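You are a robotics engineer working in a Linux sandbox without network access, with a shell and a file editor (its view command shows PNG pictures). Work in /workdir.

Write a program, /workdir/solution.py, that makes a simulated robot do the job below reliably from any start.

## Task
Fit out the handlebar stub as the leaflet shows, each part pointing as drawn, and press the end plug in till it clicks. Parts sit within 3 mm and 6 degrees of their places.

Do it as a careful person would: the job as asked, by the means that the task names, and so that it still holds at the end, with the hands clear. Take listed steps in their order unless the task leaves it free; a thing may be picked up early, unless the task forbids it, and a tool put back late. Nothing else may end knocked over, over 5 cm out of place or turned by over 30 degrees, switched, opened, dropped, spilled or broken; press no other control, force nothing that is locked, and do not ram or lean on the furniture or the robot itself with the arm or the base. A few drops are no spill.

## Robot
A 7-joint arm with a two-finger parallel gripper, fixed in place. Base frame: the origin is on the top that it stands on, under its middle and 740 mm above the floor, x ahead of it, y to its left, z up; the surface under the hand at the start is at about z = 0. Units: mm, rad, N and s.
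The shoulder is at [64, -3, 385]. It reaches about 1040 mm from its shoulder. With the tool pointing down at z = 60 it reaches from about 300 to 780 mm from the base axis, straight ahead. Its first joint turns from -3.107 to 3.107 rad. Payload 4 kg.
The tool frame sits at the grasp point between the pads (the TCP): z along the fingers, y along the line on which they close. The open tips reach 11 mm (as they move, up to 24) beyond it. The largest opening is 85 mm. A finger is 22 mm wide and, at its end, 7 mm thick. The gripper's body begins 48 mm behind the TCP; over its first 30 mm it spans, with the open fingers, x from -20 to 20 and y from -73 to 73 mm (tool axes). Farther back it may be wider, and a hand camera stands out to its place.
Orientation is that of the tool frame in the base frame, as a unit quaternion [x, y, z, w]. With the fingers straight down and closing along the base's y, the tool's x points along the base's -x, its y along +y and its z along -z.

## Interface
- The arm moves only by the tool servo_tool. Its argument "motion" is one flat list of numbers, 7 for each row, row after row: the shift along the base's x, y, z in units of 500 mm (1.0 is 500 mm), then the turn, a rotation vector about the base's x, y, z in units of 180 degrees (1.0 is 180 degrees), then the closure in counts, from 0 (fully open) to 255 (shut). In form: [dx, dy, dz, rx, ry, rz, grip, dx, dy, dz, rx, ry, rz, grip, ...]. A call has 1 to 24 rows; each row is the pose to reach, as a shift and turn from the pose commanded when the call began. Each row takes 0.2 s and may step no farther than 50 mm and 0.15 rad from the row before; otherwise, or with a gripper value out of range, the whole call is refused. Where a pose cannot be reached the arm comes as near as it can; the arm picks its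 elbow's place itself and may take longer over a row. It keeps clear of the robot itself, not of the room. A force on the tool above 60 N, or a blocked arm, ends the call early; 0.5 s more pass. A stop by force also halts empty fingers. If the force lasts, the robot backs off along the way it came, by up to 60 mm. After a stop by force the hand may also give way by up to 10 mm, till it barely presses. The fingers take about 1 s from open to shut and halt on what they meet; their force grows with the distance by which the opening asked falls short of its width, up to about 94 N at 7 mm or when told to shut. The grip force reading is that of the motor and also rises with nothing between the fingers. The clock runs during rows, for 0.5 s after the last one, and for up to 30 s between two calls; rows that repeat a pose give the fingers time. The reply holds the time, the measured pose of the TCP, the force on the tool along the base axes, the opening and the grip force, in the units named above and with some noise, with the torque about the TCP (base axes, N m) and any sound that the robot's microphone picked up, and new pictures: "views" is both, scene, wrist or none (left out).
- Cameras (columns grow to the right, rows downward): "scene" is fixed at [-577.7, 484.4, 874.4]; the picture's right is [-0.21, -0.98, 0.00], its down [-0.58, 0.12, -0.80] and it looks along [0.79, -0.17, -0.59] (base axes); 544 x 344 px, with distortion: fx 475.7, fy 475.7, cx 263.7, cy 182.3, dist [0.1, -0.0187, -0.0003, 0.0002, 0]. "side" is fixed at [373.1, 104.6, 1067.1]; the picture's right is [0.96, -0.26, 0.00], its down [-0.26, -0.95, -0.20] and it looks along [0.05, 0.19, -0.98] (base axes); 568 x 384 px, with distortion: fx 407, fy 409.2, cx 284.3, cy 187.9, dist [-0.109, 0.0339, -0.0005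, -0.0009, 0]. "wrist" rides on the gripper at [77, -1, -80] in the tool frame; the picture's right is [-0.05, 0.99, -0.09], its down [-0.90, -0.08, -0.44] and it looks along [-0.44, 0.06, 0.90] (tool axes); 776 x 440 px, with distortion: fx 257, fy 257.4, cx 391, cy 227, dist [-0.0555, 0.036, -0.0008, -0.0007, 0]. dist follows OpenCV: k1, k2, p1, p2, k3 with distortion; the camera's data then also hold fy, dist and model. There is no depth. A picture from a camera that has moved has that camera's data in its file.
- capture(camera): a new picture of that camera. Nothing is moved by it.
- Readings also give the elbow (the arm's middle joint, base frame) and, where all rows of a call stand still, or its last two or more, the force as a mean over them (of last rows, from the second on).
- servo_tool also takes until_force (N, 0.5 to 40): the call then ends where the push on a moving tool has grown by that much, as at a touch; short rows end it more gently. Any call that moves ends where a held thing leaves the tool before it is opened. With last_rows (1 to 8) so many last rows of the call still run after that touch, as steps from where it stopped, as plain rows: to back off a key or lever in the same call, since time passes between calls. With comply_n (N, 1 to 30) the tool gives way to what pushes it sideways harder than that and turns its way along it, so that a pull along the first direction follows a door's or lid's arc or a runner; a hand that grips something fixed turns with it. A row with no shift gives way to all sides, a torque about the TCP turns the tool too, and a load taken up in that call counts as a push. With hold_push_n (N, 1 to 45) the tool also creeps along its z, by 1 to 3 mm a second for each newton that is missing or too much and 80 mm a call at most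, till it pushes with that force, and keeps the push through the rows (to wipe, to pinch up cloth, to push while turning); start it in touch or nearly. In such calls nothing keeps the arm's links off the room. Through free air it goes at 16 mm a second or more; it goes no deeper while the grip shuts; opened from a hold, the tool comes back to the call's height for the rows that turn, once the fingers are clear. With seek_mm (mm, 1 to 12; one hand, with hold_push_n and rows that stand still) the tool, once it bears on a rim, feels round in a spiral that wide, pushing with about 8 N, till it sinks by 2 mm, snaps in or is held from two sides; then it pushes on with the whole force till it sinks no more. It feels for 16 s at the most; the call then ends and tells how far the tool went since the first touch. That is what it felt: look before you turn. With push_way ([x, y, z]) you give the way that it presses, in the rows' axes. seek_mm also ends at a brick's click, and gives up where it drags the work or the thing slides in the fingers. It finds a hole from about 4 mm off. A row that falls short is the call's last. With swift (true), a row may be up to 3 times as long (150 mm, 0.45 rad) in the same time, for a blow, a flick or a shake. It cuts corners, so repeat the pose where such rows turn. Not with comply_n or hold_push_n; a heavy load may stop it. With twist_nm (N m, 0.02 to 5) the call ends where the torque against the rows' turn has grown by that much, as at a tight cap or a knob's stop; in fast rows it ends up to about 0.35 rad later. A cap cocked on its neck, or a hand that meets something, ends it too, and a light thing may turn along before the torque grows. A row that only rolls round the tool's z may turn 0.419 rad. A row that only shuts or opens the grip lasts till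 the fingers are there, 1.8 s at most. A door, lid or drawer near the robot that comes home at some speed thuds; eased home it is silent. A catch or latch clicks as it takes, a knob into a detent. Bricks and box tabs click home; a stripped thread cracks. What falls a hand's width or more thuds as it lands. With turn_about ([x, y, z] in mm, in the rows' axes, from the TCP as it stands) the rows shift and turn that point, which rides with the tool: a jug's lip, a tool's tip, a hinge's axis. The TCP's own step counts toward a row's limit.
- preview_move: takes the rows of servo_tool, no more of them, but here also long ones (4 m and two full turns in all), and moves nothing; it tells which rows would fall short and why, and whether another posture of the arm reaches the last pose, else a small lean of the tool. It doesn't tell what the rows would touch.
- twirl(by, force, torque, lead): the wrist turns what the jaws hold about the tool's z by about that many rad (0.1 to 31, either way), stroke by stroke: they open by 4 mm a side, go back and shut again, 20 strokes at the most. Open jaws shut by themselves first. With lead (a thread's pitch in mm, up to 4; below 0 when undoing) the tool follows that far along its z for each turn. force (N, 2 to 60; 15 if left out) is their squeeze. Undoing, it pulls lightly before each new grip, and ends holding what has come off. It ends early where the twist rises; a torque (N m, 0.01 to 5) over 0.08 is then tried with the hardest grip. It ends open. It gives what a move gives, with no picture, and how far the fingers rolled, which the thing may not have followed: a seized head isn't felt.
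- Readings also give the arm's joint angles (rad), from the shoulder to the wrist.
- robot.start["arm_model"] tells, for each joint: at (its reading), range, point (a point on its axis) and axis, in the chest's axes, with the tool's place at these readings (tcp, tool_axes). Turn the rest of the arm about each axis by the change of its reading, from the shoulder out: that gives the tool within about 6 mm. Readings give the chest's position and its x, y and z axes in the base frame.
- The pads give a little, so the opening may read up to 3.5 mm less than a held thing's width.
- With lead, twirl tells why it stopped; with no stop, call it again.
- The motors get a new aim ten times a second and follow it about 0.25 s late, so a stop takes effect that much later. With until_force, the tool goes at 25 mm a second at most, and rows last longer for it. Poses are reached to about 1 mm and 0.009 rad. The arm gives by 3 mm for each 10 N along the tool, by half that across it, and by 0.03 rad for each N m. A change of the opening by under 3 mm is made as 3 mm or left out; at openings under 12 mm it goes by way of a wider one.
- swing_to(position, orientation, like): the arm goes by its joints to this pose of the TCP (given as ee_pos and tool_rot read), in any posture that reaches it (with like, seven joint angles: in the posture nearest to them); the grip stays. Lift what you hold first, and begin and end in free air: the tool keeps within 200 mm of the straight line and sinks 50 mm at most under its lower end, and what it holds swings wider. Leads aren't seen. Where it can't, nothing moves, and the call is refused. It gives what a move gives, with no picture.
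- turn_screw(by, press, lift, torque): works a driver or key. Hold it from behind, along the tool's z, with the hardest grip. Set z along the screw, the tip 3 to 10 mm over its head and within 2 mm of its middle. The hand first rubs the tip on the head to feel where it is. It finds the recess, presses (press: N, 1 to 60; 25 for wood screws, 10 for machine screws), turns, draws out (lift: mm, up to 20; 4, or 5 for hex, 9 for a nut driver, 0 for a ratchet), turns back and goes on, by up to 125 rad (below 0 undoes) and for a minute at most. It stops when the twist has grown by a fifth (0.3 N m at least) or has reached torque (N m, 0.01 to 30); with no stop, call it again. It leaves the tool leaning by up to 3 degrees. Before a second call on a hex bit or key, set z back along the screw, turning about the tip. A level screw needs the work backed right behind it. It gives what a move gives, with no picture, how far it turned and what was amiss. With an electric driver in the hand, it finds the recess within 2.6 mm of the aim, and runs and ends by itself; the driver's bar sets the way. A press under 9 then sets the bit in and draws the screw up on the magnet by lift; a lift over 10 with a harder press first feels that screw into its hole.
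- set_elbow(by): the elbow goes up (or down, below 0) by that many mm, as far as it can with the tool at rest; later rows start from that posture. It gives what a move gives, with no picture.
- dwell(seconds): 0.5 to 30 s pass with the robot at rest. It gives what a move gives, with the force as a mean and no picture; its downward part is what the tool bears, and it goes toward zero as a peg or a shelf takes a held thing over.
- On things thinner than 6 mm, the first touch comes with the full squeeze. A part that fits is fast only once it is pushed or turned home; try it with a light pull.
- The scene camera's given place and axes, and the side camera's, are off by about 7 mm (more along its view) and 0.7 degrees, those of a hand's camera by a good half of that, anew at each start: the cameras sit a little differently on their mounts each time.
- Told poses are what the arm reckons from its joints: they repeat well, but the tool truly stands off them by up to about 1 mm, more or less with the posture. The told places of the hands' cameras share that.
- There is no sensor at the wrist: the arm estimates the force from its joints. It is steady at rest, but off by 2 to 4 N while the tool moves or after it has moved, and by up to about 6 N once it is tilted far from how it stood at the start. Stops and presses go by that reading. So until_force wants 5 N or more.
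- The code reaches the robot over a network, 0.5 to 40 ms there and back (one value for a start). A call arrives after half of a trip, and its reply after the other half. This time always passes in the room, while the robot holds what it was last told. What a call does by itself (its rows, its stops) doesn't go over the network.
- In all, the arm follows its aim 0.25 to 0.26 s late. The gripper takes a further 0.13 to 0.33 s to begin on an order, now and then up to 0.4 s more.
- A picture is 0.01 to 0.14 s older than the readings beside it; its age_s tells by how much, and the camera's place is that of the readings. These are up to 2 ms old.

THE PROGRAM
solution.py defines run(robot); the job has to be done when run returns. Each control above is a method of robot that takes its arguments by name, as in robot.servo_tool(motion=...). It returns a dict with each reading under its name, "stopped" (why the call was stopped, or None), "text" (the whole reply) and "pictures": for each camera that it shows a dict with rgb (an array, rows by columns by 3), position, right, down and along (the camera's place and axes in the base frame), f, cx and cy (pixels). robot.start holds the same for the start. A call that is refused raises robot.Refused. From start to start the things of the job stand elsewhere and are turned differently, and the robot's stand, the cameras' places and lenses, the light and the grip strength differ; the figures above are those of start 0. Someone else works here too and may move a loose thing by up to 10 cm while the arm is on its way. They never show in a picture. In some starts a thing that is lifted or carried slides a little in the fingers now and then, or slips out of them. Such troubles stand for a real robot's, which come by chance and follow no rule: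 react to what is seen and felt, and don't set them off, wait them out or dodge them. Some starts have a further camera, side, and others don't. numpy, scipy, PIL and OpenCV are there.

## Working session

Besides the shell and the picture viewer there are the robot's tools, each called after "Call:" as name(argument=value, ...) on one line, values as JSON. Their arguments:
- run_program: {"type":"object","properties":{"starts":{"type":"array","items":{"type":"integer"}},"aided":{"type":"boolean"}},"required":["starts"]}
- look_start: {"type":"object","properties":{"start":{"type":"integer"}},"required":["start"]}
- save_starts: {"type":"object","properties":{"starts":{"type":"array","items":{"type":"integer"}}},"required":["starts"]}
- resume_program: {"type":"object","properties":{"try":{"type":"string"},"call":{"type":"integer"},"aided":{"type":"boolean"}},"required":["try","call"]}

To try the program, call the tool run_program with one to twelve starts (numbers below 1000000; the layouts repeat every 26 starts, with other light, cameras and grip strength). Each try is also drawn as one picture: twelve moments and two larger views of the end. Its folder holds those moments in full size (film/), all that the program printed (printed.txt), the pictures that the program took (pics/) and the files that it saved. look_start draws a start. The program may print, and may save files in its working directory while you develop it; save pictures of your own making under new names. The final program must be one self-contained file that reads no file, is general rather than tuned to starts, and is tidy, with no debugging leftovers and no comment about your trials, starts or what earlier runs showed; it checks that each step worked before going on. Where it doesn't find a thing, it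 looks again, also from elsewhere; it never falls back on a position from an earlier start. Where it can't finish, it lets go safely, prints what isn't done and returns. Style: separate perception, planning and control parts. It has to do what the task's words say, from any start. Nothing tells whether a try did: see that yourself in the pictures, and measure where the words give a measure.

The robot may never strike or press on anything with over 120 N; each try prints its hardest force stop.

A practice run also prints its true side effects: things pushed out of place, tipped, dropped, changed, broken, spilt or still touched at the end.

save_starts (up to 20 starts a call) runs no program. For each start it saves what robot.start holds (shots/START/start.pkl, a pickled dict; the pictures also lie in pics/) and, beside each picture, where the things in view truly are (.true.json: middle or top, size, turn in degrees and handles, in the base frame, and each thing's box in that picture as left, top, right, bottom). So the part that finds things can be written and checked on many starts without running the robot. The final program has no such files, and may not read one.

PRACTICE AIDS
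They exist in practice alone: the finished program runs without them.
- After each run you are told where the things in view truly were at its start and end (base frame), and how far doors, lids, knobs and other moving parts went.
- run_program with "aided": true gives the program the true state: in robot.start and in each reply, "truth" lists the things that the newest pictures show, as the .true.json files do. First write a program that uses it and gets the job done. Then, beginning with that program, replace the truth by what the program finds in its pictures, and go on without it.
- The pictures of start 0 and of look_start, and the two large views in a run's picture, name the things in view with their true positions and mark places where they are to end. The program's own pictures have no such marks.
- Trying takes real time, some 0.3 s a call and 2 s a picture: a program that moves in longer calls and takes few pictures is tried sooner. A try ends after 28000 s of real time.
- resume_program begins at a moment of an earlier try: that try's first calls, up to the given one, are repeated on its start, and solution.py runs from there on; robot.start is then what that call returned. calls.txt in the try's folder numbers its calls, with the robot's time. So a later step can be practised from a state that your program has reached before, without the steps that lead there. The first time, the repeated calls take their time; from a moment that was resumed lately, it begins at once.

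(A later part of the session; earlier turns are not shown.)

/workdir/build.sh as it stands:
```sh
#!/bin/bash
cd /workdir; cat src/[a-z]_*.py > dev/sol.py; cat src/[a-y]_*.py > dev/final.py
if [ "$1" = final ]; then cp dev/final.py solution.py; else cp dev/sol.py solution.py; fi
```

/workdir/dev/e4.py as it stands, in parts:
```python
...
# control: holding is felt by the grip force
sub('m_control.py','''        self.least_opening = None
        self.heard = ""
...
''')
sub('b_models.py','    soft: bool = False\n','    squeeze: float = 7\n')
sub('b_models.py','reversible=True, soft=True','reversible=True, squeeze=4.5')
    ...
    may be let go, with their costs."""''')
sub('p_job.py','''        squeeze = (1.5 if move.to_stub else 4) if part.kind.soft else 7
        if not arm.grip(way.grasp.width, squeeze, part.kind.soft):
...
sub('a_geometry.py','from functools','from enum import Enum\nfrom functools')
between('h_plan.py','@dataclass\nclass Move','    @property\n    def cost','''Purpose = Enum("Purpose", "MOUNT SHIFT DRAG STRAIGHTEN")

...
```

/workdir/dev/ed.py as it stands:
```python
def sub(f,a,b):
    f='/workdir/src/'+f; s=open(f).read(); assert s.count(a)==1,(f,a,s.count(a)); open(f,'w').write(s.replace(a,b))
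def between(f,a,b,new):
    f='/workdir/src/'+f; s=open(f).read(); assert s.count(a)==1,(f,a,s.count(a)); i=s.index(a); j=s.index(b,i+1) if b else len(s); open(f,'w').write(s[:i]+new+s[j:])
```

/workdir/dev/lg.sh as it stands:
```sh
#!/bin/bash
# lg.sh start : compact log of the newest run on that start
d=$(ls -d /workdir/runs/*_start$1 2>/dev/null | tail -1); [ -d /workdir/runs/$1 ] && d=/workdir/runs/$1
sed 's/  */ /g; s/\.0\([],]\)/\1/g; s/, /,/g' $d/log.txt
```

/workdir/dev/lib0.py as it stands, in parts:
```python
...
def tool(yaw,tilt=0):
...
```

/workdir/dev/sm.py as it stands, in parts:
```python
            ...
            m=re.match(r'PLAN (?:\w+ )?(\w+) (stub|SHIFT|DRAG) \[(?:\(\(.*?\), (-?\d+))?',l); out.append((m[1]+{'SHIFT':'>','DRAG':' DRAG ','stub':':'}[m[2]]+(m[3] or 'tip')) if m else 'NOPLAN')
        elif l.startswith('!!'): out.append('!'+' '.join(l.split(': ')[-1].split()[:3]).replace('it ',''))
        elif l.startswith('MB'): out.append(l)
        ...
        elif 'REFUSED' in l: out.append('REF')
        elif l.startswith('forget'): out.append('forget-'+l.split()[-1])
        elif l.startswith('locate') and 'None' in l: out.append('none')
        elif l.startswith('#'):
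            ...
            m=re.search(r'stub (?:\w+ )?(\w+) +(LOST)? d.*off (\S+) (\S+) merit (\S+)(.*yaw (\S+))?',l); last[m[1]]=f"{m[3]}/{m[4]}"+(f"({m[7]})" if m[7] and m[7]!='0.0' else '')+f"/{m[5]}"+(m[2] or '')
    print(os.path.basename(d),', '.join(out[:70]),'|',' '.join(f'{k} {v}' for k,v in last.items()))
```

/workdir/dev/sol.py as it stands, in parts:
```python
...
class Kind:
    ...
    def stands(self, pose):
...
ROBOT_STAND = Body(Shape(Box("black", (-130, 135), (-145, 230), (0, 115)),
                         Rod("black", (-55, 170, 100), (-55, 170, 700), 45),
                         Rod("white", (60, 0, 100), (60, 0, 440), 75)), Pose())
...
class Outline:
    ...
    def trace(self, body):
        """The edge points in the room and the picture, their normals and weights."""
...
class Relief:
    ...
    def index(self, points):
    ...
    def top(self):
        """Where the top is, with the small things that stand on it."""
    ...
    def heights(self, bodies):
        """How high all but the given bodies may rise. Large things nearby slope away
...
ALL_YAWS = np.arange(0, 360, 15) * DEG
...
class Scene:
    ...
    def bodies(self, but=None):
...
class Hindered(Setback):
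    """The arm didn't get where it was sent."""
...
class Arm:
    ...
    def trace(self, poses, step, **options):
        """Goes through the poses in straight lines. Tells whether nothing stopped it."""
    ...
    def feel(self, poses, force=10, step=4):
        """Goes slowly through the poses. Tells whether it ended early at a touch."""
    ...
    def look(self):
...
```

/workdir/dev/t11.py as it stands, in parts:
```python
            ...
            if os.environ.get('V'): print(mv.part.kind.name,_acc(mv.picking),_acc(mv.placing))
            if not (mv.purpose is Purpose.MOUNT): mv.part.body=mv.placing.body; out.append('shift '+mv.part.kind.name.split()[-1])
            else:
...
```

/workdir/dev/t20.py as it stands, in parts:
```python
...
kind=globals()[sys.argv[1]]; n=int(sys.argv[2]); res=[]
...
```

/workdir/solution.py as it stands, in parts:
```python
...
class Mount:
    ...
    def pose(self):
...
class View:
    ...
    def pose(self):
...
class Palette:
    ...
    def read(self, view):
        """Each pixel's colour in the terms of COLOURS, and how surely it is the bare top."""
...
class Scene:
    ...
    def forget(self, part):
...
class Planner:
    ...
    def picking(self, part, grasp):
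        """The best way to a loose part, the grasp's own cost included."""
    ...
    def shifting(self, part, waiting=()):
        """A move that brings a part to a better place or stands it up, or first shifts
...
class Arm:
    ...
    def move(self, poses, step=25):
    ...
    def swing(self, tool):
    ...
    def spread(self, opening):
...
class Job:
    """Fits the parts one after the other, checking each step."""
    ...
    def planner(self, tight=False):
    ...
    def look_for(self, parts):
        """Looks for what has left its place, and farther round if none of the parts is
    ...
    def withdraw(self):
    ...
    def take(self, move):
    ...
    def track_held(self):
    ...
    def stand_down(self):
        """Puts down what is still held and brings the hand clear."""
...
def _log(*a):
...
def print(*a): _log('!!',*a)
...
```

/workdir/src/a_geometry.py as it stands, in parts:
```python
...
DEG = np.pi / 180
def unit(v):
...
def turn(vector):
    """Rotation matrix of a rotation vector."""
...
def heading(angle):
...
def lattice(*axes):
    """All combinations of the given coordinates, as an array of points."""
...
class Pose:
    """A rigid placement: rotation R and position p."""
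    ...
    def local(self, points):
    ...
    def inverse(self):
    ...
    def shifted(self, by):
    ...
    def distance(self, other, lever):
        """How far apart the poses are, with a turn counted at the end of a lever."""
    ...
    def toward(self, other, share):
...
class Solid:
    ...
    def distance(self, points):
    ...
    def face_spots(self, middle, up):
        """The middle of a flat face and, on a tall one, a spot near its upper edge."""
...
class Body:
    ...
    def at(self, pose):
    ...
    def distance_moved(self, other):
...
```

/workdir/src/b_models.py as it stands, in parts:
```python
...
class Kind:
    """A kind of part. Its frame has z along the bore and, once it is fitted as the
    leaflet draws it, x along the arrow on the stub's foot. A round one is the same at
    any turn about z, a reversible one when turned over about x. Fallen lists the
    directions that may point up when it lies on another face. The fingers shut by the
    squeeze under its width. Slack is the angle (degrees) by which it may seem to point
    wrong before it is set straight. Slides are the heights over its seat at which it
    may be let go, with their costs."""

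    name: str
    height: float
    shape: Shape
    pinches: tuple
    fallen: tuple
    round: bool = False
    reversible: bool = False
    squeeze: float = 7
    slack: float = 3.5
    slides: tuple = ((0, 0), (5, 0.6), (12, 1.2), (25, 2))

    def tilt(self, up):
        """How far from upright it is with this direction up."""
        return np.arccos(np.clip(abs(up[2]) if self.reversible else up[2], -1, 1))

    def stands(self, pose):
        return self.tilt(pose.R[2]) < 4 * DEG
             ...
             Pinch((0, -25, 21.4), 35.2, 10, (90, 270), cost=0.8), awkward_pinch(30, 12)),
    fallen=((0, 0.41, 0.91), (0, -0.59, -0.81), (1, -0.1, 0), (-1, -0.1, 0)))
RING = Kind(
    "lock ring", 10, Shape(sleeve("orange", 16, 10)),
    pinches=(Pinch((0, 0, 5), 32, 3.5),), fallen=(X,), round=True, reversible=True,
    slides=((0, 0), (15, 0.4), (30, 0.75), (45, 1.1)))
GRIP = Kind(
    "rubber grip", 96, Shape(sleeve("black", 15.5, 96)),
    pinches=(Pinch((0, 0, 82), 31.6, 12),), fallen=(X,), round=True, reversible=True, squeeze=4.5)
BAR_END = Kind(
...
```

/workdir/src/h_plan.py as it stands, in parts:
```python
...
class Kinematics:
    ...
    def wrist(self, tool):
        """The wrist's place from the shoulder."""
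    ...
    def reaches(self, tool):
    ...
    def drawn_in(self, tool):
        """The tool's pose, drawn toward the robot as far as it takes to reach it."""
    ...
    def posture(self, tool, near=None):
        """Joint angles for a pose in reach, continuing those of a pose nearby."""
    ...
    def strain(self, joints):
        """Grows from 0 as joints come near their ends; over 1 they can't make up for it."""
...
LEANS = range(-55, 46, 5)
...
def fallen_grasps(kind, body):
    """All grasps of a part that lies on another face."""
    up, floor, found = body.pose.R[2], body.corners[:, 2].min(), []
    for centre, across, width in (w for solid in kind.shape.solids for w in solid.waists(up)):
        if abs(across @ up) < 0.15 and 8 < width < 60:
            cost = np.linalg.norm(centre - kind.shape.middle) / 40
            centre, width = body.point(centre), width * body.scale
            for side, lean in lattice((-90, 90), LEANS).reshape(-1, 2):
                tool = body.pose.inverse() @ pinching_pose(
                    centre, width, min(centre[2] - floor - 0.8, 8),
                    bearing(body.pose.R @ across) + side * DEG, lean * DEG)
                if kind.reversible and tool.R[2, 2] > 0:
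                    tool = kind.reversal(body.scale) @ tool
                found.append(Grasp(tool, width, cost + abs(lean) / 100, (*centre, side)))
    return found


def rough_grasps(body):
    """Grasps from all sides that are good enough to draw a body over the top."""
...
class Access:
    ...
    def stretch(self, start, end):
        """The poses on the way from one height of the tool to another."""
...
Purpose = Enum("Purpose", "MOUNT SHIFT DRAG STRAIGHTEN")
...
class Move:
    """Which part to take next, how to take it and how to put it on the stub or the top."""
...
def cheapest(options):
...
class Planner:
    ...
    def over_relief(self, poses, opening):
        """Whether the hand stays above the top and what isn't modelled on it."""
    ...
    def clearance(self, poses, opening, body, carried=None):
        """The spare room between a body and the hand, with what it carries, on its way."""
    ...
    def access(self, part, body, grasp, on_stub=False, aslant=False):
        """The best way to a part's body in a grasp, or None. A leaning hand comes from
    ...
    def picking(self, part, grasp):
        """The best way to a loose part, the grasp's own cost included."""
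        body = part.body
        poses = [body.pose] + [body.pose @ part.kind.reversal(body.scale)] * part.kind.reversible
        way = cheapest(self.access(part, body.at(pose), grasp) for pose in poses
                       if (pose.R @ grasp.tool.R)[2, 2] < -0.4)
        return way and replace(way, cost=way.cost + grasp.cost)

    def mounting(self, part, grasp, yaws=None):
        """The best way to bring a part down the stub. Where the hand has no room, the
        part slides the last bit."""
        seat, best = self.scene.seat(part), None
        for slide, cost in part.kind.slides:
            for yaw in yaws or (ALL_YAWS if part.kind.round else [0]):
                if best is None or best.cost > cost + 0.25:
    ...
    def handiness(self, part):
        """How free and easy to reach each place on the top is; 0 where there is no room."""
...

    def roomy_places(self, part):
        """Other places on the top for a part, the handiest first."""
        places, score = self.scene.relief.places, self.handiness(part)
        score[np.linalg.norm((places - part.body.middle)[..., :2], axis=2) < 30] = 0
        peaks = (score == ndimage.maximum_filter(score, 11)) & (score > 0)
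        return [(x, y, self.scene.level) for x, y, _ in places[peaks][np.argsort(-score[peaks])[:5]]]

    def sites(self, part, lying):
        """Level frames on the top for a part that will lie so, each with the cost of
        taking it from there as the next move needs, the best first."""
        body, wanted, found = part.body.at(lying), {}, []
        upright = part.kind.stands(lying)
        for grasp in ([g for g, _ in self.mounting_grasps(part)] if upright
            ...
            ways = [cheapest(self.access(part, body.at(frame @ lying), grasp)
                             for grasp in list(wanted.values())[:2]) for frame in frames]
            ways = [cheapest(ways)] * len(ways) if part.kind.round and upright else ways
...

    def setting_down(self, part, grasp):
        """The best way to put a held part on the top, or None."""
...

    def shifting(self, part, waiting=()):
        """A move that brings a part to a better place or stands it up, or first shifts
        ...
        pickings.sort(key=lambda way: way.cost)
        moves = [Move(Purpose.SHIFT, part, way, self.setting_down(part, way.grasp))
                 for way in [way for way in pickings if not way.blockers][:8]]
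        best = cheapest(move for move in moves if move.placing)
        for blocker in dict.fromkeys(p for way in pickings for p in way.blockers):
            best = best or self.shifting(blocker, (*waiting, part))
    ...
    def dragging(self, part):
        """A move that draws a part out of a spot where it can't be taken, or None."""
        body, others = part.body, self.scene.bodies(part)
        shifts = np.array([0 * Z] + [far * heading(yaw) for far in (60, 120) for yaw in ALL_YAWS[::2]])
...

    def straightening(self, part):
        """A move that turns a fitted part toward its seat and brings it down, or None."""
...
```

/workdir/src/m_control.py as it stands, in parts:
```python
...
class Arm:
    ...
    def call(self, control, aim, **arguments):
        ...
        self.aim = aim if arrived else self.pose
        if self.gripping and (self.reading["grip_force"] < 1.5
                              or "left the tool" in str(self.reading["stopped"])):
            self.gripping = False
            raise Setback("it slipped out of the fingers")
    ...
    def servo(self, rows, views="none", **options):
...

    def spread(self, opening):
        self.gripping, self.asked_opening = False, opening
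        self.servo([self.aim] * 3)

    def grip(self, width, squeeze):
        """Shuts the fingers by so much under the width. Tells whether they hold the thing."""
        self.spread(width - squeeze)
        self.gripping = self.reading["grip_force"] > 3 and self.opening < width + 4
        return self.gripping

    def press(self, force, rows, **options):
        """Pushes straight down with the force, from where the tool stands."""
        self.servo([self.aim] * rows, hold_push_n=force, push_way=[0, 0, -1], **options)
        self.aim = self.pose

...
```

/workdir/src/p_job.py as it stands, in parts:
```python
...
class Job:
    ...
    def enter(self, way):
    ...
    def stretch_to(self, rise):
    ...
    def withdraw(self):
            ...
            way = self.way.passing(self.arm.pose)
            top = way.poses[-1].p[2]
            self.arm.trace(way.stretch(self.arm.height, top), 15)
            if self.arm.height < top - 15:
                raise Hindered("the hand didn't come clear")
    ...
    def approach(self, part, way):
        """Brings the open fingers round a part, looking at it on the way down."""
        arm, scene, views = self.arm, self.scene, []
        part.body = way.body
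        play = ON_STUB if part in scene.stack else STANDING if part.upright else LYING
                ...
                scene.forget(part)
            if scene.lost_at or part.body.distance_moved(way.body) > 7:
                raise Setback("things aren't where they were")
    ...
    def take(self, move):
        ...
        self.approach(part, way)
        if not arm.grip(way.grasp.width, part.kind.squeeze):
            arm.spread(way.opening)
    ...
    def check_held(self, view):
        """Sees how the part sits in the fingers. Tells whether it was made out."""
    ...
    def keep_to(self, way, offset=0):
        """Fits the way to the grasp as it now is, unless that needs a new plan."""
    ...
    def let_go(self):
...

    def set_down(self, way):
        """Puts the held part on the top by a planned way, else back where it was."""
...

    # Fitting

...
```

```bash
cd /workdir/dev && python - <<'E'
from ed import *
sub('h_plan.py','''            for side, lean in lattice((-90, 90), LEANS).reshape(-1, 2):
''','''            for side, lean, spot in lattice((-90, 90), LEANS, (0, -0.5, 0.5)).reshape(-1, 3):
''')
sub('h_plan.py','+ side * DEG, lean * DEG)','+ side * DEG, lean * DEG, spot)')
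sub('h_plan.py','cost + abs(lean) / 100, (*centre, side))','cost + abs(lean) / 100 + abs(spot), (*centre, side, spot))')
sub('h_plan.py','list(wanted.values())[:2]','list(wanted.values())[:3]')
E
cd ..; ./build.sh; cd dev; export OMP_NUM_THREADS=1 OPENBLAS_NUM_THREADS=1; ( (for k in PLUG BELL BAR_END; do echo $k;  python t20.py $k 16; done) > /tmp/a.txt 2>&1 &  (for k in SHIFTER LEVER GRIP; do echo $k; python t20.py $k 16; done) > /tmp/b.txt 2>&1; wait); cat /tmp/a.txt; echo; cat /tmp/b.txt
```

```text
PLUG
0:s0 x r377 70>68 0>0 7s | 1:s0 z- r642 drag drag T NOPLAN[644. 267.] 0s | 2:s1 x r521 0>0 2s | 3:s1 x r281 drag 20>0 4s | 4:s3 x r466 0>0 2s | 5:s3 x r564 T drag 0>0 3s | 6:s4 z- r432 drag T NOPLAN[335. 333.] 0s | 7:s4 x r418 drag 20>0 8s | 8:s5 x r451 0>0 2s | 9:s5 z- r820 T drag drag T NOPLAN[814. 321.] 1s | 10:s7 x r441 0>0 3s | 11:s7 z r599  0s | 12:s9 x r438 0>0 2s | 13:s9 x r616 0>0 3s | 14:s12 z r464  0s | 15:s12 x r529 drag 0>0 2s | MB 287
BELL
0:s0 x- r445 30>0 11s | 1:s0 z- r492 plug0>0 55>0 15s | 2:s1 x- r558 50>43 10>0 6s | 3:s1 x- r678 35>0 0>0 6s | 4:s3 x r470 55>43 15>0 9s | 5:s3 x r594 50>43 15>0 8s | 6:s4 z- r542 30>0 7s | 7:s4 x- r478 45>43 15>0 7s | 8:s5 x r512 55>43 15>0 5s | 9:s5 z- r663 35>0 6s | 10:s7 x r310 40>43 10>0 8s | 11:s7 z r335 drag 19s | 12:s9 x r622 55>43 35>24 0>0 5s | 13:s9 x- r522 50>43 30>24 0>0 6s | 14:s12 z r520 0>0 4s | 15:s12 x- r602 35>0 0>0 6s | MB 345
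BAR_END
0:s0 y r602 30>0 6s | 1:s0 z r771  1s | 2:s1 y r472 30>0 4s | 3:s1 y r492 25>0 4s | 4:s3 y r467 30>0 3s | 5:s3 y r741 T 30>0 6s | 6:s4 z r476  1s | 7:s4 y r775 30>0 3s | 8:s5 y r390 25>0 3s | 9:s5 z r367 drag 26s | 10:s7 y r357 30>0 4s | 11:s7 z r447 drag 5s | 12:s9 y r492 25>0 5s | 13:s9 y r470 30>0 5s | 14:s12 z r612  1s | 15:s12 y r381 30>0 3s | MB 353

SHIFTER
0:s0 y- r426 45>0 9s | 1:s0 z- r79 drag 60>0 6s | 2:s1 y- r517 40>0 6s | 3:s1 y- r566 35>0 12s | 4:s3 y r479 40>0 20s | 5:s3 y r710 45>0 18s | 6:s4 z- r607 ever0>0 70>0 19s | 7:s4 y- r405 ever0>0 35>0 19s | 8:s5 y r597 40>0 6s | 9:s5 z- r805 drag 85>90 50>0 13s | 10:s7 y- r452 40>0 6s | 11:s7 z r379 0>0 4s | 12:s9 y r666 grip0>0 45>0 18s | 13:s9 y- r537 grip0>0 45>0 17s | 14:s12 z r582 0>0 12s | 15:s12 y- r743 drag T NOPLAN[547. 561.] 7s | MB 333
LEVER
0:s0 x- r583 0>0 6s | 1:s0 y r528 90>91 0>0 29s | 2:s1 x- r501 0>0 4s | 3:s1 x- r623 0>0 5s | 4:s3 y- r463 0>0 10s | 5:s3 y- r577 0>0 5s | 6:s4 y r501 10>0 8s | 7:s4 x- r602 30>0 6s | 8:s5 y- r550 5>0 5s | 9:s5 y r539 0>0 5s | 10:s7 x- r449 0>0 4s | 11:s7 z r591  0s | 12:s9 y- r630 0>0 5s | 13:s9 x- r501 0>0 7s | 14:s12 z r584  0s | 15:s12 x- r506 drag 0>0 13s | MB 290
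GRIP
0:s0 x r283 0>0 2s | 1:s0 z r406  0s | 2:s1 x r414 0>0 2s | 3:s1 x r236 T NOPLAN[ 72. 235.] 3s | 4:s3 x r485 0>0 2s | 5:s3 x r435 0>0 2s | 6:s4 z r737  0s | 7:s4 x r764 drag 0>0 2s | 8:s5 x r124 0>0 2s | 9:s5 z r389  2s | 10:s7 x r341 drag 0>0 7s | 11:s7 z r289  2s | 12:s9 x r462 5>0 4s | 13:s9 x r570 T 0>0 3s | 14:s12 z r484  1s | 15:s12 x r446 drag drag 0>0 7s | MB 303
```

```bash
cd /workdir/dev && python - <<'E'
from ed import *
between('a_geometry.py','        sides = [(middle, unit(np.cross(axis, up))','\n\nclass Dome','''        sides = ([unit(np.cross(axis, up))] if abs(axis @ up) < 0.98
                 else [self.frame.R @ heading(k * np.pi / 4) for k in range(4)])
        return ([(middle, across, 2 * self.radius) for across in sides]
                + [(centre, axis, self.length) for centre in self.face_spots(middle, up)])
''')
E
cd ..; ./build.sh; cd dev; V=1 python t20.py PLUG 1 1 6 9 | cut -c1-220
cat > x_drop.py <<'E'

_job_survey=Job.survey
def _survey(self):
    _job_survey(self); sc,arm=self.scene,self.arm; rng=np.random.default_rng(int(abs(sc.stub.pose.p[0]*100)))
    for part in [sc.parts[i] for i in DROP]:
        try:
            self.look_for([part]); mv=self.planner().shifting(part)
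            if not mv or mv.part is not part: continue
            self.take(mv); self.withdraw()
            p=mv.placing.body.middle; p[2]=sc.level+np.linalg.norm(mv.picking.grasp.tool.local(part.kind.shape.corners),axis=1).max()*0.9+25
            R=arm.pose.R; T=Pose(R,(p[0],p[1],arm.height)); arm.swing(T)
            R=turn(R[:,0]*rng.choice([-1,1])*rng.uniform(0.6,0.8))@R
            arm.move([Pose(R,T.p),Pose(R,p+30*Z)]); self.track_held(); self.hold=None; _log('!! DROP',part.kind.name.split()[-1]); arm.spread(70); sc.forget(part); arm.move([Pose(R,T.p),T])
            self.look_for([part])
        except Setback as e:
            print(e); self.stand_down()
Job.survey=_survey
E
cd ..; (echo "DROP=[7,2,0,3,4,6]"; cat dev/x_drop.py) >> solution.py
```

```text
end plug [[0.0, 2.0, -8.0] w26 lean -40 open 44 n2 c5.87 at [644.0, 267.0, 7.0] tilt 180] [[0.0, 2.0, -8.0] w26 lean 35 open 44 n2 c0.00 at [215.0, 404.0, 14.0] tilt 105]
end plug [[0.0, -3.0, 6.0] w26 lean 15 open 44 n2 c0.33 at [215.0, 404.0, 12.0] tilt 68] [[0.0, -3.0, 6.0] w26 lean -53 open 44 n2 c0.00 at [569.0, 50.0, 13.0] tilt 0]
end plug [((0, 0, 4), 0, 0, 0) open 44 n2 c0.00 at [569.0, 50.0, 13.0] tilt 0] [((0, 0, 4), 0, 0, 0) open 35 n2 c0.20 at [371.0, 320.0, 199.0] tilt 0]
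1:s0 z- r642 105>68 0>0 9s | end plug [[1.0, 1.0, -7.0] w28 lean 40 open 46 n2 c5.88 at [335.0, 333.0, 7.0] tilt 180] [[1.0, 1.0, -7.0] w28 lean -35 open 46 n3 c0.40 at [488.0, 14.0, 14.0] tilt 105]
end plug [[-1.0, -1.0, 5.0] w28 lean -0 open 46 n2 c0.65 at [488.0, 14.0, 12.0] tilt 68] [[-1.0, -1.0, 5.0] w28 lean 48 open 46 n2 c0.00 at [315.0, 387.0, 15.0] tilt 20]
end plug [((0, 0, 4), 0, 0, 0) open 46 n2 c0.00 at [315.0, 386.0, 13.0] tilt 0] [((0, 0, 4), 0, 0, 0) open 37 n2 c0.20 at [458.0, 278.0, 208.0] tilt 0]
6:s4 z- r432 105>68 20>0 10s | end plug [[2.0, -2.0, -7.0] w28 lean -35 open 46 n2 c5.83 at [814.0, 321.0, 3.0] tilt 180] [[2.0, -2.0, -7.0] w28 lean 40 open 46 n2 c0.00 at [562.0, 63.0, 11.0] tilt 105]
end plug [[-2.0, 2.0, 7.0] w28 lean 15 open 46 n2 c0.33 at [562.0, 63.0, 9.0] tilt 68] [[-2.0, 2.0, 7.0] w28 lean -53 open 46 n2 c0.00 at [538.0, 45.0, 10.0] tilt 0]
end plug [((0, 0, 4), 0, 0, 0) open 46 n2 c0.00 at [538.0, 45.0, 10.0] tilt 0] [((0, 0, 4), 0, 0, 0) open 37 n2 c0.20 at [346.0, 261.0, 209.0] tilt 0]
9:s5 z- r820 T 105>68 0>0 10s | MB 175
```

Call:
run_program(starts=[8,9,10,11], aided=true)

```text
start 8: the program ran to its end; ended at 3136 s after 1107 calls; force stops 0; side effects: stub bell on the floor; picture: runs/020_start8/film.png
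truly, at the start (base frame, mm): gear shifter middle [571.0, 126.0, 6.0], turned -112.0 degrees; brake lever middle [515.0, 429.0, 53.0], turned 165.0 degrees; brass bell middle [673.0, 349.0, 19.0], turned -68.0 degrees; lock ring middle [409.0, 79.0, 4.0], turned 85.0 degrees; rubber grip middle [394.0, 207.0, 48.0], turned -64.0 degrees; lock ring middle [598.0, 257.0, 4.0], turned 67.0 degrees; blue bar end middle [344.0, 353.0, 11.0], turned -85.0 degrees; end plug middle [697.0, 160.0, 11.0], turned 95.0 degrees; brass thumb nut middle [178.0, 266.0, 102.0], turned -1.0 degrees; clamping flange middle [178.0, 266.0, 90.0], turned -1.0 degrees; felt wheel middle [178.0, 266.0, 78.0], turned -1.0 degrees; worn wheel middle [178.0, 266.0, 61.0], turned -1.0 degrees; handlebar leaflet middle [641.0, 576.0, 132.0], turned -3.0 degrees
truly, at the end (base frame, mm): gear shifter middle [439.0, 271.0, 29.0], turned -1.0 degrees; brake lever middle [491.0, 270.0, 90.0], turned -1.0 degrees; brass bell middle [-296.0, -1065.0, -720.0], turned -6.0 degrees; lock ring middle [409.0, 79.0, 4.0], turned 85.0 degrees; rubber grip middle [252.0, 394.0, 48.0], turned 15.0 degrees; lock ring middle [557.0, 9.0, 4.0], turned 81.0 degrees; blue bar end middle [395.0, 407.0, 14.0], turned -110.0 degrees; end plug middle [651.0, 124.0, 11.0], turned -156.0 degrees

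start 9: the program ran to its end; ended at 2683 s after 891 calls; force stops 0; side effects: none; picture: runs/020_start9/film.png
truly, at the start (base frame, mm): gear shifter middle [670.0, 9.0, -2.0], turned -61.0 degrees; brake lever middle [633.0, 224.0, 40.0], turned 163.0 degrees; brass bell middle [593.0, 85.0, 10.0], turned 94.0 degrees; lock ring middle [805.0, 149.0, -4.0], turned 159.0 degrees; rubber grip middle [436.0, 208.0, 36.0], turned 177.0 degrees; lock ring middle [375.0, 252.0, -4.0], turned -128.0 degrees; blue bar end middle [497.0, 290.0, 3.0], turned 49.0 degrees; end plug middle [377.0, 116.0, 2.0], turned -33.0 degrees
truly, at the end (base frame, mm):

start 10: the program ran to its end; ended at 2678 s after 1084 calls; force stops 0; side effects: none; picture: runs/020_start10/film.png
truly, at the start (base frame, mm): gear shifter middle [393.0, 158.0, 3.0], turned 2.0 degrees; brake lever middle [206.0, 405.0, 48.0], turned 97.0 degrees; brass bell middle [670.0, 459.0, 15.0], turned -60.0 degrees; lock ring middle [376.0, 457.0, 1.0], turned -9.0 degrees; rubber grip middle [318.0, 259.0, 44.0], turned -92.0 degrees; lock ring middle [491.0, 414.0, 1.0], turned -39.0 degrees; blue bar end middle [704.0, 301.0, 7.0], turned -62.0 degrees; end plug middle [331.0, 184.0, 7.0], turned 73.0 degrees
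truly, at the end (base frame, mm): gear shifter middle [376.0, 307.0, 25.0], turned -10.0 degrees; brake lever middle [427.0, 304.0, 85.0], turned 4.0 degrees; brass bell middle [406.0, 289.0, 69.0], turned 7.0 degrees; lock ring middle [376.0, 457.0, 1.0], turned -9.0 degrees; rubber grip middle [350.0, 188.0, 11.0], turned -67.0 degrees; lock ring middle [404.0, 302.0, 66.0], turned 162.0 degrees; blue bar end middle [639.0, 441.0, 10.0], turned -71.0 degrees; end plug middle [538.0, 48.0, 10.0], turned 140.0 degrees; brass thumb nut middle [116.0, 271.0, 101.0], turned 4.0 degrees; clamping flange middle [116.0, 271.0, 89.0], turned 4.0 degrees; felt wheel middle [116.0, 271.0, 76.0], turned 4.0 degrees; worn wheel middle [116.0, 271.0, 59.0], turned 4.0 degrees; arbor shaft middle [116.0, 271.0, 56.0], turned 4.0 degrees

start 11: the program ran to its end; ended at 487 s after 196 calls; force stops 0; side effects: stub bar end is still touched; picture: runs/020_start11/film.png
truly, at the start (base frame, mm): gear shifter middle [536.0, -404.0, -2.0], turned -155.0 degrees; brake lever middle [453.0, -377.0, 42.0], turned -108.0 degrees; brass bell middle [295.0, -349.0, 10.0], turned -104.0 degrees; lock ring middle [500.0, -277.0, -4.0], turned 73.0 degrees; rubber grip middle [573.0, -249.0, 37.0], turned -144.0 degrees; lock ring middle [457.0, -85.0, -4.0], turned -51.0 degrees; blue bar end middle [220.0, -165.0, 2.0], turned -54.0 degrees; end plug middle [346.0, -246.0, 2.0], turned -97.0 degrees; handlebar leaflet middle [701.0, -117.0, 115.0], turned -52.0 degrees; brass thumb nut middle [202.0, 25.0, 107.0], turned -52.0 degrees; clamping flange middle [202.0, 25.0, 93.0], turned -52.0 degrees; felt wheel middle [202.0, 25.0, 79.0], turned -52.0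 degrees; worn wheel middle [202.0, 25.0, 60.0], turned -52.0 degrees; arbor shaft middle [202.0, 25.0, 57.0], turned -52.0 degrees
truly, at the end (base frame, mm): 
solution.py:1358: RuntimeWarning: invalid value encountered in arccos
  elbow = np.arccos((out ** 2 + wrist[2] ** 2 - self.upper ** 2 - self.fore ** 2)
```

```bash
cd /workdir/dev; python sm.py 020_
```

```text
020_start8 !!! DROP plug, forget-plug, !!! DROP bell, thud, forget-bell, none, none, none, none, none, none, none, none, !!! wasn't, forget-shifter, !!! things aren't, none, !!! DROP ring, forget-ring, none, forget-grip, !!! the fingers, none, !!! DROP end, thud, forget-end, none, grip>0, forget-grip, !the fingers didn't, none, grip>0, forget-grip, !the fingers didn't, none, grip>0, forget-grip, !the fingers didn't, none, grip>0, forget-grip, !the fingers didn't, none, grip>0, forget-grip, !the fingers didn't, none, grip>0, forget-grip, !the fingers didn't, none, grip>0, forget-grip, !the fingers didn't, none, grip>0, forget-grip, !the fingers didn't, none, grip>0, forget-grip, !the fingers didn't, none, grip>15, forget-grip, !the fingers didn't, none, grip>15, forget-grip, !the fingers didn't | shifter -0.0/-0.0(0.2)/0.60 lever -0.0/0.1(0.3)/0.68
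020_start9 !!! DROP plug, forget-plug, !!! DROP bell, forget-bell, !!! DROP shifter, forget-shifter, !!! DROP ring, forget-ring, forget-grip, !!! the fingers, !!! DROP end, thud, forget-end, grip>0, forget-grip, !the fingers didn't, grip>0, forget-grip, !the fingers didn't, grip>0, forget-grip, !the fingers didn't, grip>0, forget-grip, !the fingers didn't, grip>10, forget-grip, !the fingers didn't, grip>10, forget-grip, !the fingers didn't, grip>15, forget-grip, !the fingers didn't, grip>0, forget-grip, !the fingers didn't, grip>-15, forget-grip, !the fingers didn't, grip>-15, forget-grip, !the fingers didn't, grip>25, forget-grip, !the fingers didn't, grip>25, forget-grip, !the fingers didn't, grip>25, forget-grip, !the fingers didn't, grip>-15, forget-grip, !the fingers didn't, grip>20, forget-grip, !the fingers didn't, grip>-20, forget-grip, !the fingers didn't, grip>-15, forget-grip, !the fingers didn't, grip>35, forget-grip, !the fingers didn't, grip>-30, forget-grip, !the fingers didn't | 
020_start10 !!! DROP plug, forget-plug, !!! DROP bell, forget-bell, !!! DROP shifter, forget-shifter, !!! DROP ring, forget-ring, forget-grip, !!! the fingers, !!! DROP end, forget-end, shifter>tip, forget-shifter, shifter>0, shifter:45, REF, !a swing didn't, shifter:45, lever:5, bell>tip, forget-bell, bell:45, ring:45, grip:0, forget-grip, !the fingers didn't, grip:0, !slipped out, forget-grip, thud, STRAIGHTEN, shifter:25, !things aren't where, STRAIGHTEN, shifter:25, !things aren't where, STRAIGHTEN, shifter:25, !things aren't where, STRAIGHTEN, shifter:25, !things aren't where, STRAIGHTEN, shifter:25, !things aren't where, STRAIGHTEN, bell:45, !things aren't where, STRAIGHTEN, bell:45, !things aren't where, STRAIGHTEN, bell:45, !things aren't where, STRAIGHTEN, bell:45, !things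 aren't where, STRAIGHTEN, bell:45, !things aren't where, grip>tip, forget-grip, !the fingers didn't, grip>tip, forget-grip, !the fingers didn't, grip>tip, forget-grip, !the fingers didn't | shifter 0.1/-14.4(-0.5)/0.53 lever -0.0/1.0(1.0)/0.57 bell 0.1/4.1(1.0)/0.47 ring 0.1/0.0/0.59
020_start11 !!! the arm, thud, !slipped out, forget-plug, !!! DROP bell, forget-bell, !!! DROP shifter, forget-shifter, !!! DROP ring, forget-ring, forget-grip, !!! the fingers, !!! ast):, MB 517 cpu 61 | 
```

```bash
cd /workdir/dev; for s in 8 9 10 11; do ./lg.sh $s | grep "^scene" | cut -c1-70; ./lg.sh $s | grep -B3 "didn't get hold" | grep " w " | head -4 | grep -o " w .*" | tr '\n' ';'; echo; done; ./lg.sh 10 | grep -B4 "slipped" | cut -c1-200;  ./lg.sh 10 | grep -B3 "a swing didn" | cut -c1-200; ./lg.sh 11 | tail -12 | cut -c1-150; for s in 8 9 10 11; do ./lg.sh $s | grep -A22 "DROP" | grep "locate" | grep -v None | cut -c9-120 | sed 's/yaw [-0-9.]* //g'; done
```

```text
scene [467.8,271.1,-2] yaw -0.8 up [0,0,1] 1.019 top 208.5 mount [1.3,
 w 28.4 2.7 ; w 49.1 0.0 ; w 28.4 2.4 ; w 49.1 0.0 ;
scene [491.4,184,-8.2] yaw -1.1 up [0,0,1] 0.913 top 180.4 mount [-1.6
 w 24.8 2.3 ; w 46.8 0.0 ; w 24.4 1.7 ; w 46.4 0.0 ;
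scene [404,302.5,-5.1] yaw 4.0 up [0,0,1] 1.001 top 201.6 mount [0.8,2
 w 33.5 1.2 stopped in row 3: the held thing left the tool; the commanded pose is now the measured one ; w 49.5 0.1 ; w 27.5 1.5 ; w 49.2 0.1 ;
scene [388.4,-196.8,-9] yaw -52.0 up [0,0,1] 0.951 top 187.5 mount [1.
 w 26.8 2.4 ; w 47.5 0.1 ;
 #538 1386s servo 3r [0,0,0] -> [318.2,259.5,88.2] F [-0,-0,1] w 27.5 3.1 stopped in row 3: the held thing left the tool; the commanded pose is now the measured one 
 #539 1390s servo 19r [0,0,276.2] -> [318.1,259.9,364.5] F [0,-1,-2] w 27.5 1.6 
 #540 1394s swing -> [346.5,275.5,364.2] F [-0,1,-0] w 27.5 1.8 
 #541 1397s swing -> [375.2,289.5,364.9] F [-0,0,-1] w 27.5 1.2 
!! Step 5,rubber grip: it slipped out of the fingers.
 #293 746s swing -> [525,215,312.6] F [-0,1,-0] w 31.2 40.2 
 REFUSED swing_to it found no way there; nothing moved
 #294 747s servo 17r [-112.7,88.3,-16] -> [513.1,226.2,313.2] F [-2,1,0] w 31.2 40.4 SHORT 
!! Step 1,gear shifter: a swing didn't reach its end.
 File "solution.py",line 2410,in _survey
 R=arm.pose.R; T=Pose(R,(p[0],p[1],arm.height)); arm.swing(T)
 ~~~~~~~~~^^^
 File "solution.py",line 1904,in swing
 for pose,joints in self.kinematics.legs(np.array(self.reading["joint angles"]),tool):
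 ~~~~~~~~~~~~~~~~~~~~^^^^^^^^^^^^^^^^^^^^^^^^^^^^^^^^^^^^^^^^^^^^^^
 File "solution.py",line 1375,in legs
 for share in np.linspace(0,1,2 + int(np.abs(end - joints).max()))[1:-1]:
 ~~~^^^^^^^^^^^^^^^^^^^^^^^^^^^^
ValueError: cannot convert float NaN to integer

MB 517 cpu 61
end plug [651.8,125.3,6.3] up [-0.01,0,-1] 0.72 0.5s | err [0.8,1.3,-1.6] tilt 179/180
lock ring [556.7,9.7,-2.1] up [0,0,1] 0.81 0.2s | err [-0.3,0.7,-1] tilt 0/0
bar end [421.9,446.3,14.5] up [-0.03,1,0] 0.73 1.3s | err [-1.7,-0.7,0.5] tilt 90/90
end plug [586.3,-50.3,-0.7] up [-0.02,-0,-1] 0.63 0.6s | err [68.3,9.7,-57.9] tilt 179/38
bell [380.7,-31.2,-8.3] up [-0,0,1] 0.38 3.0s | err [-202.2,-108.4,-0.3] tilt 0/0
gear shifter [779.7,136.8,4.6] up [0,-0.03,-1] 0.63 1.2s | err [87.9,138.8,0.2] tilt 179/0
lock ring [590.5,59.4,-8.3] up [-0,-0,1] 0.72 0.4s | err [-214.5,-89.6,0.3] tilt 0/0
bar end [659.3,-1.2,7.5] up [-0.05,1,-0.02] 0.71 0.8s | err [205.8,-287.6,4.3] tilt 91/1
end plug [535.8,46.9,9.2] up [1,-0,0.02] 0.48 0.6s | err [-2.4,-0.6,-0.8] tilt 89/90
bell [522.2,131.1,33.7] up [-0.31,0.95,0.03] 0.58 2.4s | err [0.7,0.8,-1.3] tilt 88/88
gear shifter [712,44.4,8.7] up [-0.01,-0,-1] 0.65 1.1s | err [-0.5,1.4,-1.3] tilt 180/180
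lock ring [611.3,225.8,-5.2] up [0,0,1] 0.66 0.3s | err [-0.7,0.8,-1.2] tilt 0/0
bar end [635,489,11.6] up [-0.04,1,0.01] 0.7 0.8s | err [0.3,0.2,1.7] tilt 90/90
bell [108.9,-266.7,27.9] up [0.28,0.96,0.03] 0.56 3.2s | err [-173.7,72.2,6.5] tilt 88/0
gear shifter [121.3,-300.5,-9.1] up [0,-0,1] 0.54 0.8s | err [-398.7,123.1,-0.4] tilt 0/0
bell [78.5,-230.2,27] up [0.01,0.99,0.13] 0.51 2.9s | err [-204.7,107,6.8] tilt 82/0
lock ring [242.7,-365.9,-9.1] up [-0,-0,1] 0.66 0.3s | err [-257.3,-88.9,-0.3] tilt 0/0
```

```bash
cd /workdir/dev && cat > e5.py <<'E'
from ed import *
sub('m_control.py','''        if self.gripping and (self.reading["grip_force"] < 1.5
                              or "left the tool" in str(self.reading["stopped"])):
''','''        if self.gripping and self.reading["grip_force"] < 0.5:
''')
between('m_control.py','    def spread(self','    def press(self','''    def spread(self, opening):
        self.gripping, self.asked_opening = False, opening
        if not self.servo([self.aim] * 3):
            self.servo([self.aim] * 3)

    def grip(self, width, squeezes):
        """Shuts the fingers by ever more under the width. Tells whether they hold the thing."""
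        for squeeze in squeezes:
            if not self.gripping:
                self.spread(width - squeeze)
                self.gripping = self.reading["grip_force"] > 1.8 and self.opening < width + 4
        return self.gripping

''')
sub('b_models.py','    squeeze: float = 7\n','    squeezes: tuple = (7,)\n')
sub('b_models.py','squeeze=4.5','\n    squeezes=(5, 8, 11)')
sub('b_models.py','reversible=True, \n','reversible=True,\n')
sub('b_models.py','''The fingers shut by the
    squeeze under its width. Slack''','''The fingers shut by the
    squeezes under its width. Slack''')
sub('b_models.py','fallen=((0, 0.41, 0.91),','fallen=(Y, (0, 0.41, 0.91),')
sub('p_job.py','part.kind.squeeze)','part.kind.squeezes)')
sub('p_job.py','arm, scene, views = self.arm, self.scene, []\n','arm, scene, views, missing = self.arm, self.scene, [], self.scene.missing\n')
sub('p_job.py','if scene.lost_at or part.body','if scene.missing != missing or part.body')
sub('h_plan.py','''        elbow = np.arccos((out ** 2 + wrist[2] ** 2 - self.upper ** 2 - self.fore ** 2)
                          / (2 * self.upper * self.fore))''','''        elbow = np.arccos(np.clip((out ** 2 + wrist[2] ** 2 - self.upper ** 2 - self.fore ** 2)
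                                  / (2 * self.upper * self.fore), -1, 1))''')
E
python e5.py; cd ..; ./build.sh; cd dev; python t22.py 9 bell 2; cp ../v/a.jpg /tmp/1.jpg;  python t22.py 11 bell 2; python -c "
import cv2,numpy as np; cv2.imwrite('/workdir/v/a.jpg',cv2.resize(np.vstack([cv2.imread('/tmp/1.jpg'),cv2.imread('/workdir/v/a.jpg')]),None,fx=.7,fy=.7))"; timeout 500 python t11.py
```

```text
    locate bell [380.7, -31.2, -8.3] yaw 125.1 up [-0.0, 0.0, 1.0] 0.38 2.8s 
[]
0.2635227815971644 0.55349680089179
    locate bell [109.3, -266.6, 28.7] yaw 41.8 up [0.22, 0.97, 0.04] 0.55 0.7s 
[]
0.5302336801134123 0.5711055375830302
0 [371. 320.] 6 shifter:25, lever:-10, shift bell, bell:45, ring:45, grip:0, ring:0, end:0, plug:10 17
1 [546. 241.] 2 shift shifter, shifter:25, lever:-10, shift bell, bell:45, ring:45, grip:0, ring:0, end:0, plug:0 20
3 [453. 263.] 2 shift shifter, shifter:25/s25, lever:5, bell:-15/s25, ring:45, grip:0, ring:0, end:0, plug:0 35
4 [458. 278.] 4 shift lever, shifter:25, lever:-10, bell:30, ring:45, grip:5, ring:0, end:-5, plug:0 33
5 [346. 261.] -3 shifter:25, lever:-20, bell:45, ring:45, grip:5, ring:0, end:5, plug:0 14
7 [ 275. -290.] -84 shift shifter, shifter:45, lever:-10, shift bell, bell:45, ring:45, grip:5, ring:0, end:0, plug:20 25
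9 [491. 184.] -1 shift grip, shifter:25, lever:-10, bell:45, ring:40, grip:0, ring:10, end:0, plug:0 30
12 [410. 493.] 43 shifter:25, lever:10, shift bell, bell:45, ring:45, grip:20, ring:0, shift end, end:0, plug:0 18
13 [202. 558.] 44 shifter:25, lever:0, shift bell, bell:45, ring:45, grip:0, ring:0, end:-5, plug:0 16
17 [519. 256.] -3 shifter:25, lever:-10, bell:-15/s5, ring:40, grip:0, ring:5, end:5, plug:5 15
25 [319. 282.] 2 shift shifter, shifter:25, lever:-5, bell:45, ring:45, grip:0, ring:25, end:0, plug:0 19
36 [405. 302.] 4 shifter:45, lever:0, bell:30, ring:45, grip:0, ring:0, end:0, plug:0 17
```

View /workdir/v/a.jpg

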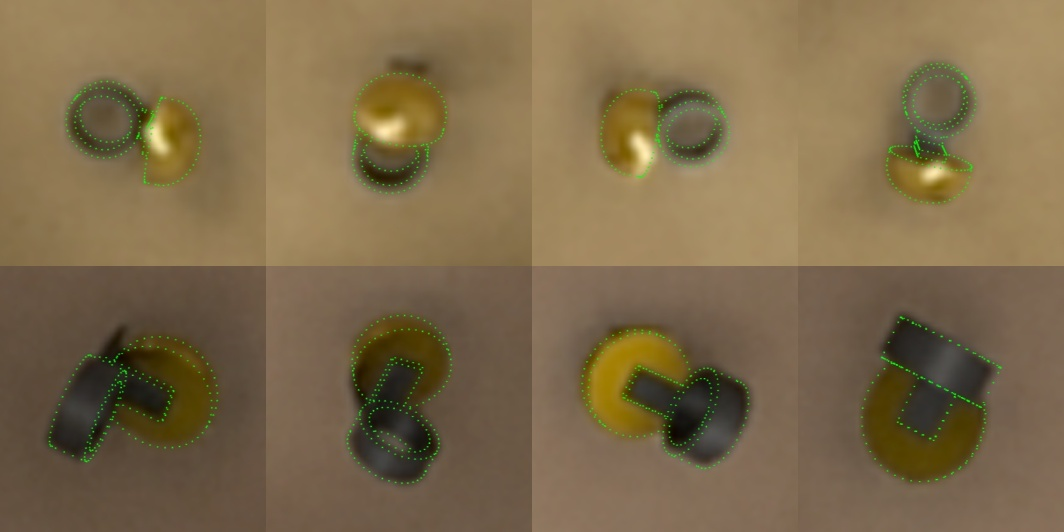

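```bash
cd /workdir/dev && cat > e6.py <<'E'
from ed import *
between('h_plan.py','    def roomy_places','    def sites','''    def roomy_places(self, part):
        """Places on the top for a part, the handiest first, and one near where it is."""
        places, score = self.scene.relief.places, self.handiness(part)
        peaks = (score == ndimage.maximum_filter(score, 11)) & (score > 0)
        near = (score - np.linalg.norm(places - part.body.middle, axis=2)).argmax()
        found = [*places[peaks][np.argsort(-score[peaks])[:5]], places.reshape(-1, 3)[near]]
        return [(x, y, self.scene.level) for x, y, _ in found]

''')
between('h_plan.py','    def setting_down','    def shifting','''    def track_is_free(self, part, picking, end):
        """Whether a part that was taken so can go just over the top to the tool's end pose."""
        kinematics, relief, start = self.kinematics, self.scene.relief, picking.poses[0]
        joints, width = kinematics.posture(start, kinematics.posture(picking.poses[-1])), picking.grasp.width
        for i, share in enumerate(np.linspace(0, 1, 2 + int(start.distance(end, 100) / 15))[1:]):
            tool = start.toward(end, share)
            body, joints = part.body.at(tool @ picking.grasp.tool.inverse()), kinematics.posture(tool, joints)
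            if (not kinematics.reaches(tool) or kinematics.strain(joints) > 0.7
                    or not self.over_relief([tool], width)
                    or i > 1 and np.isfinite(self.heights[relief.index(body.skin)]).any()
                    or any(self.clearance([tool, tool], width, other, body) < min(2 * i, 5)
                           for other in self.scene.bodies(part) + [ROBOT_STAND])):
                return False
        return True

    def setting_down(self, part, grasp, drawn_from=None):
        """The best way to put a held part on the top, or None. A part that is drawn from
        where it was taken needs a free track."""
        release, best = self.release(part, grasp), None
        key = (part, *release.lying.R.round(1).ravel())
        if key not in self.known_sites:
            self.known_sites[key] = self.sites(part, release.lying)
        for cost, frame in self.known_sites[key]:
            body = part.body.at(frame @ release.held)
            if cost < (best.cost if best else 2 if drawn_from else np.inf) and body.distance_moved(part.body) > 25:
                way = self.access(part, body, grasp, aslant=not part.kind.stands(release.held))
                if way and not way.blockers and (not drawn_from or self.track_is_free(part, drawn_from, way.poses[0])):
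                    best = cheapest([best, replace(way, cost=way.cost + cost)])
        return best

''')
between('h_plan.py','        moves = [Move(Purpose.SHIFT','        for blocker in','''        free, best = [way for way in pickings if not way.blockers][:8], None
        for purpose in [Purpose.DRAG] * bool(part.upright) + [Purpose.SHIFT]:
            moves = (Move(purpose, part, way, self.setting_down(part, way.grasp, purpose is Purpose.DRAG and way))
                     for way in free)
            best = best or cheapest(move for move in moves if move.placing)
''')
between('h_plan.py','        body, others = part.body, self.scene.bodies(part)','    def straightening','''        body = part.body
        shifts = np.array([0 * Z] + [far * heading(yaw) for far in (60, 120) for yaw in ALL_YAWS[::2]])
        scores = self.handiness(part)[self.scene.relief.index(body.middle + shifts)]
        shifts = [shifts[i] for i in np.argsort(-scores) if scores[i] > scores[0] + 10]
        for picking in (self.access(part, body, grasp) for grasp in rough_grasps(body) if shifts):
            for shift in shifts if picking and not picking.blockers else ():
                placing = self.access(part, body.at(body.pose.shifted(shift)), picking.grasp)
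                if placing and not placing.blockers and self.track_is_free(part, picking, placing.poses[0]):
                    return Move(Purpose.DRAG, part, picking, placing)
        return None

''')
between('p_job.py','    def set_down(self','    # Fitting','''    def touch_down(self, sure):
        """Lowers the held part onto the top and lets it go. Unless it is sure to stand
        where the way leads, it is to be looked for."""
        arm, way = self.arm, self.way
        early = arm.feel(self.stretch_to(3)) or arm.feel(self.stretch_to(-1), 6, 0.5)
        sure = sure and not (early and arm.height > way.poses[0].p[2] + 3)
        part = self.let_go()
        if sure and part.upright:
            part.body = way.body
        else:
            self.scene.forget(part)

    def set_down(self, way):
        """Puts the held part on the top by a planned way, else back where it was."""
        self.enter(way or self.hold.source)
        sure = way and self.check_held(self.arm.look())
        if sure:
            self.keep_to(way)
        self.arm.move(self.stretch_to(100))
        self.touch_down(sure)

    def drag(self, way):
        """Draws the held part just over the top to where the way leads."""
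        arm = self.arm
        self.way, self.target = way, way.poses[0]
        if arm.feel([arm.aim.shifted(6 * Z), way.poses[0].shifted(6 * Z)], 12, 5):
            raise Hindered("it met something on the top")
        self.touch_down(True)

''')
sub('p_job.py','''            top = way.poses[-1].p[2]
            self.arm.trace(way.stretch(self.arm.height, top), 15)
            if self.arm.height < top - 15:''','''            *poses, top = way.stretch(self.arm.height, way.poses[-1].p[2])
            self.arm.trace([*poses, self.arm.kinematics.drawn_in(top)], 15)
            if self.arm.height < top.p[2] - 15:''')
E
python e6.py; cd ..; ./build.sh; cd dev; export OMP_NUM_THREADS=1 OPENBLAS_NUM_THREADS=1; (timeout 550 python t11.py 0 1 3 4 5 > /tmp/a.txt 2>&1 & timeout 550 python t11.py 7 9 12 13 25 >/tmp/b.txt 2>&1; wait); cat /tmp/a.txt /tmp/b.txt | cut -c1-10 >/dev/null; sed -i "s/out.append('shift '+/out.append(mv.purpose.name+' '+/" t11.py;  (timeout 250 python t11.py 0 1 3 4 > /tmp/a.txt 2>&1 & timeout 250 python t11.py 7 9 12 13 25 >/tmp/b.txt 2>&1; wait); cat /tmp/a.txt /tmp/b.txt
```

```text
0 [371. 320.] 6 shifter:25, lever:-10, DRAG bell, bell:40/s5, ring:45, grip:0, ring:0, end:0, plug:10 24
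1 [546. 241.] 2 DRAG shifter, shifter:25, lever:-10, SHIFT bell, bell:45, ring:45, grip:0, ring:0, end:0, plug:0 28
3 [453. 263.] 2 DRAG shifter, shifter:25/s25, lever:5, bell:-15/s25, ring:45, grip:0, ring:0, end:0, plug:0 42
4 [458. 278.] 4 DRAG lever, shifter:25, lever:-10, bell:30, ring:45, grip:5, ring:0, end:-5, plug:0 39
7 [ 275. -290.] -84 DRAG shifter, shifter:45, lever:-10, DRAG bell, bell:45, ring:45, grip:5, ring:0, end:0, plug:20 33
9 [491. 184.] -1 DRAG grip, shifter:25, lever:-10, bell:45, ring:40, grip:0, ring:0, end:0, plug:0 41
12 [410. 493.] 43 shifter:25, lever:10, DRAG bell, bell:45, ring:45, grip:20, ring:0, DRAG end, end:0, plug:0 25
13 [202. 558.] 44 shifter:25, lever:0, DRAG bell, bell:45, ring:45, grip:0, ring:0, end:-5, plug:0 19
25 [319. 282.] 2 DRAG shifter, shifter:25, lever:-5, bell:45, ring:45, grip:0, ring:25, end:0, plug:0 22
```

```bash
cd /workdir; sed -i 's/T=Pose(R,(p\[0\],p\[1\],arm.height)); arm.swing(T)/T=mv.placing.poses[-1]; R=T.R; p[:2]=self.planner().roomy_places(part)[0][:2]; T=Pose(R,(p[0],p[1],T.p[2])); arm.swing(T)/; s/Pose(R,p+30\*Z)/Pose(R,p+15*Z)/' dev/x_drop.py; ./build.sh; (echo "DROP=[7,2,0,4,6]"; cat dev/x_drop.py) >> solution.py; python - <<'E'
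s=open('/workdir/dev/sm.py').read()
s=s.replace("l.split(': ')[-1].split()[:3]","l[3:].split(': ')[-1].split()[:3]").replace("        elif l.startswith('forget'): out.append('forget-'+l.split()[-1])\n","").replace("out[:70]","out[:60]")
open('/workdir/dev/sm.py','w').write(s)
E
```

```text
(no output)
```

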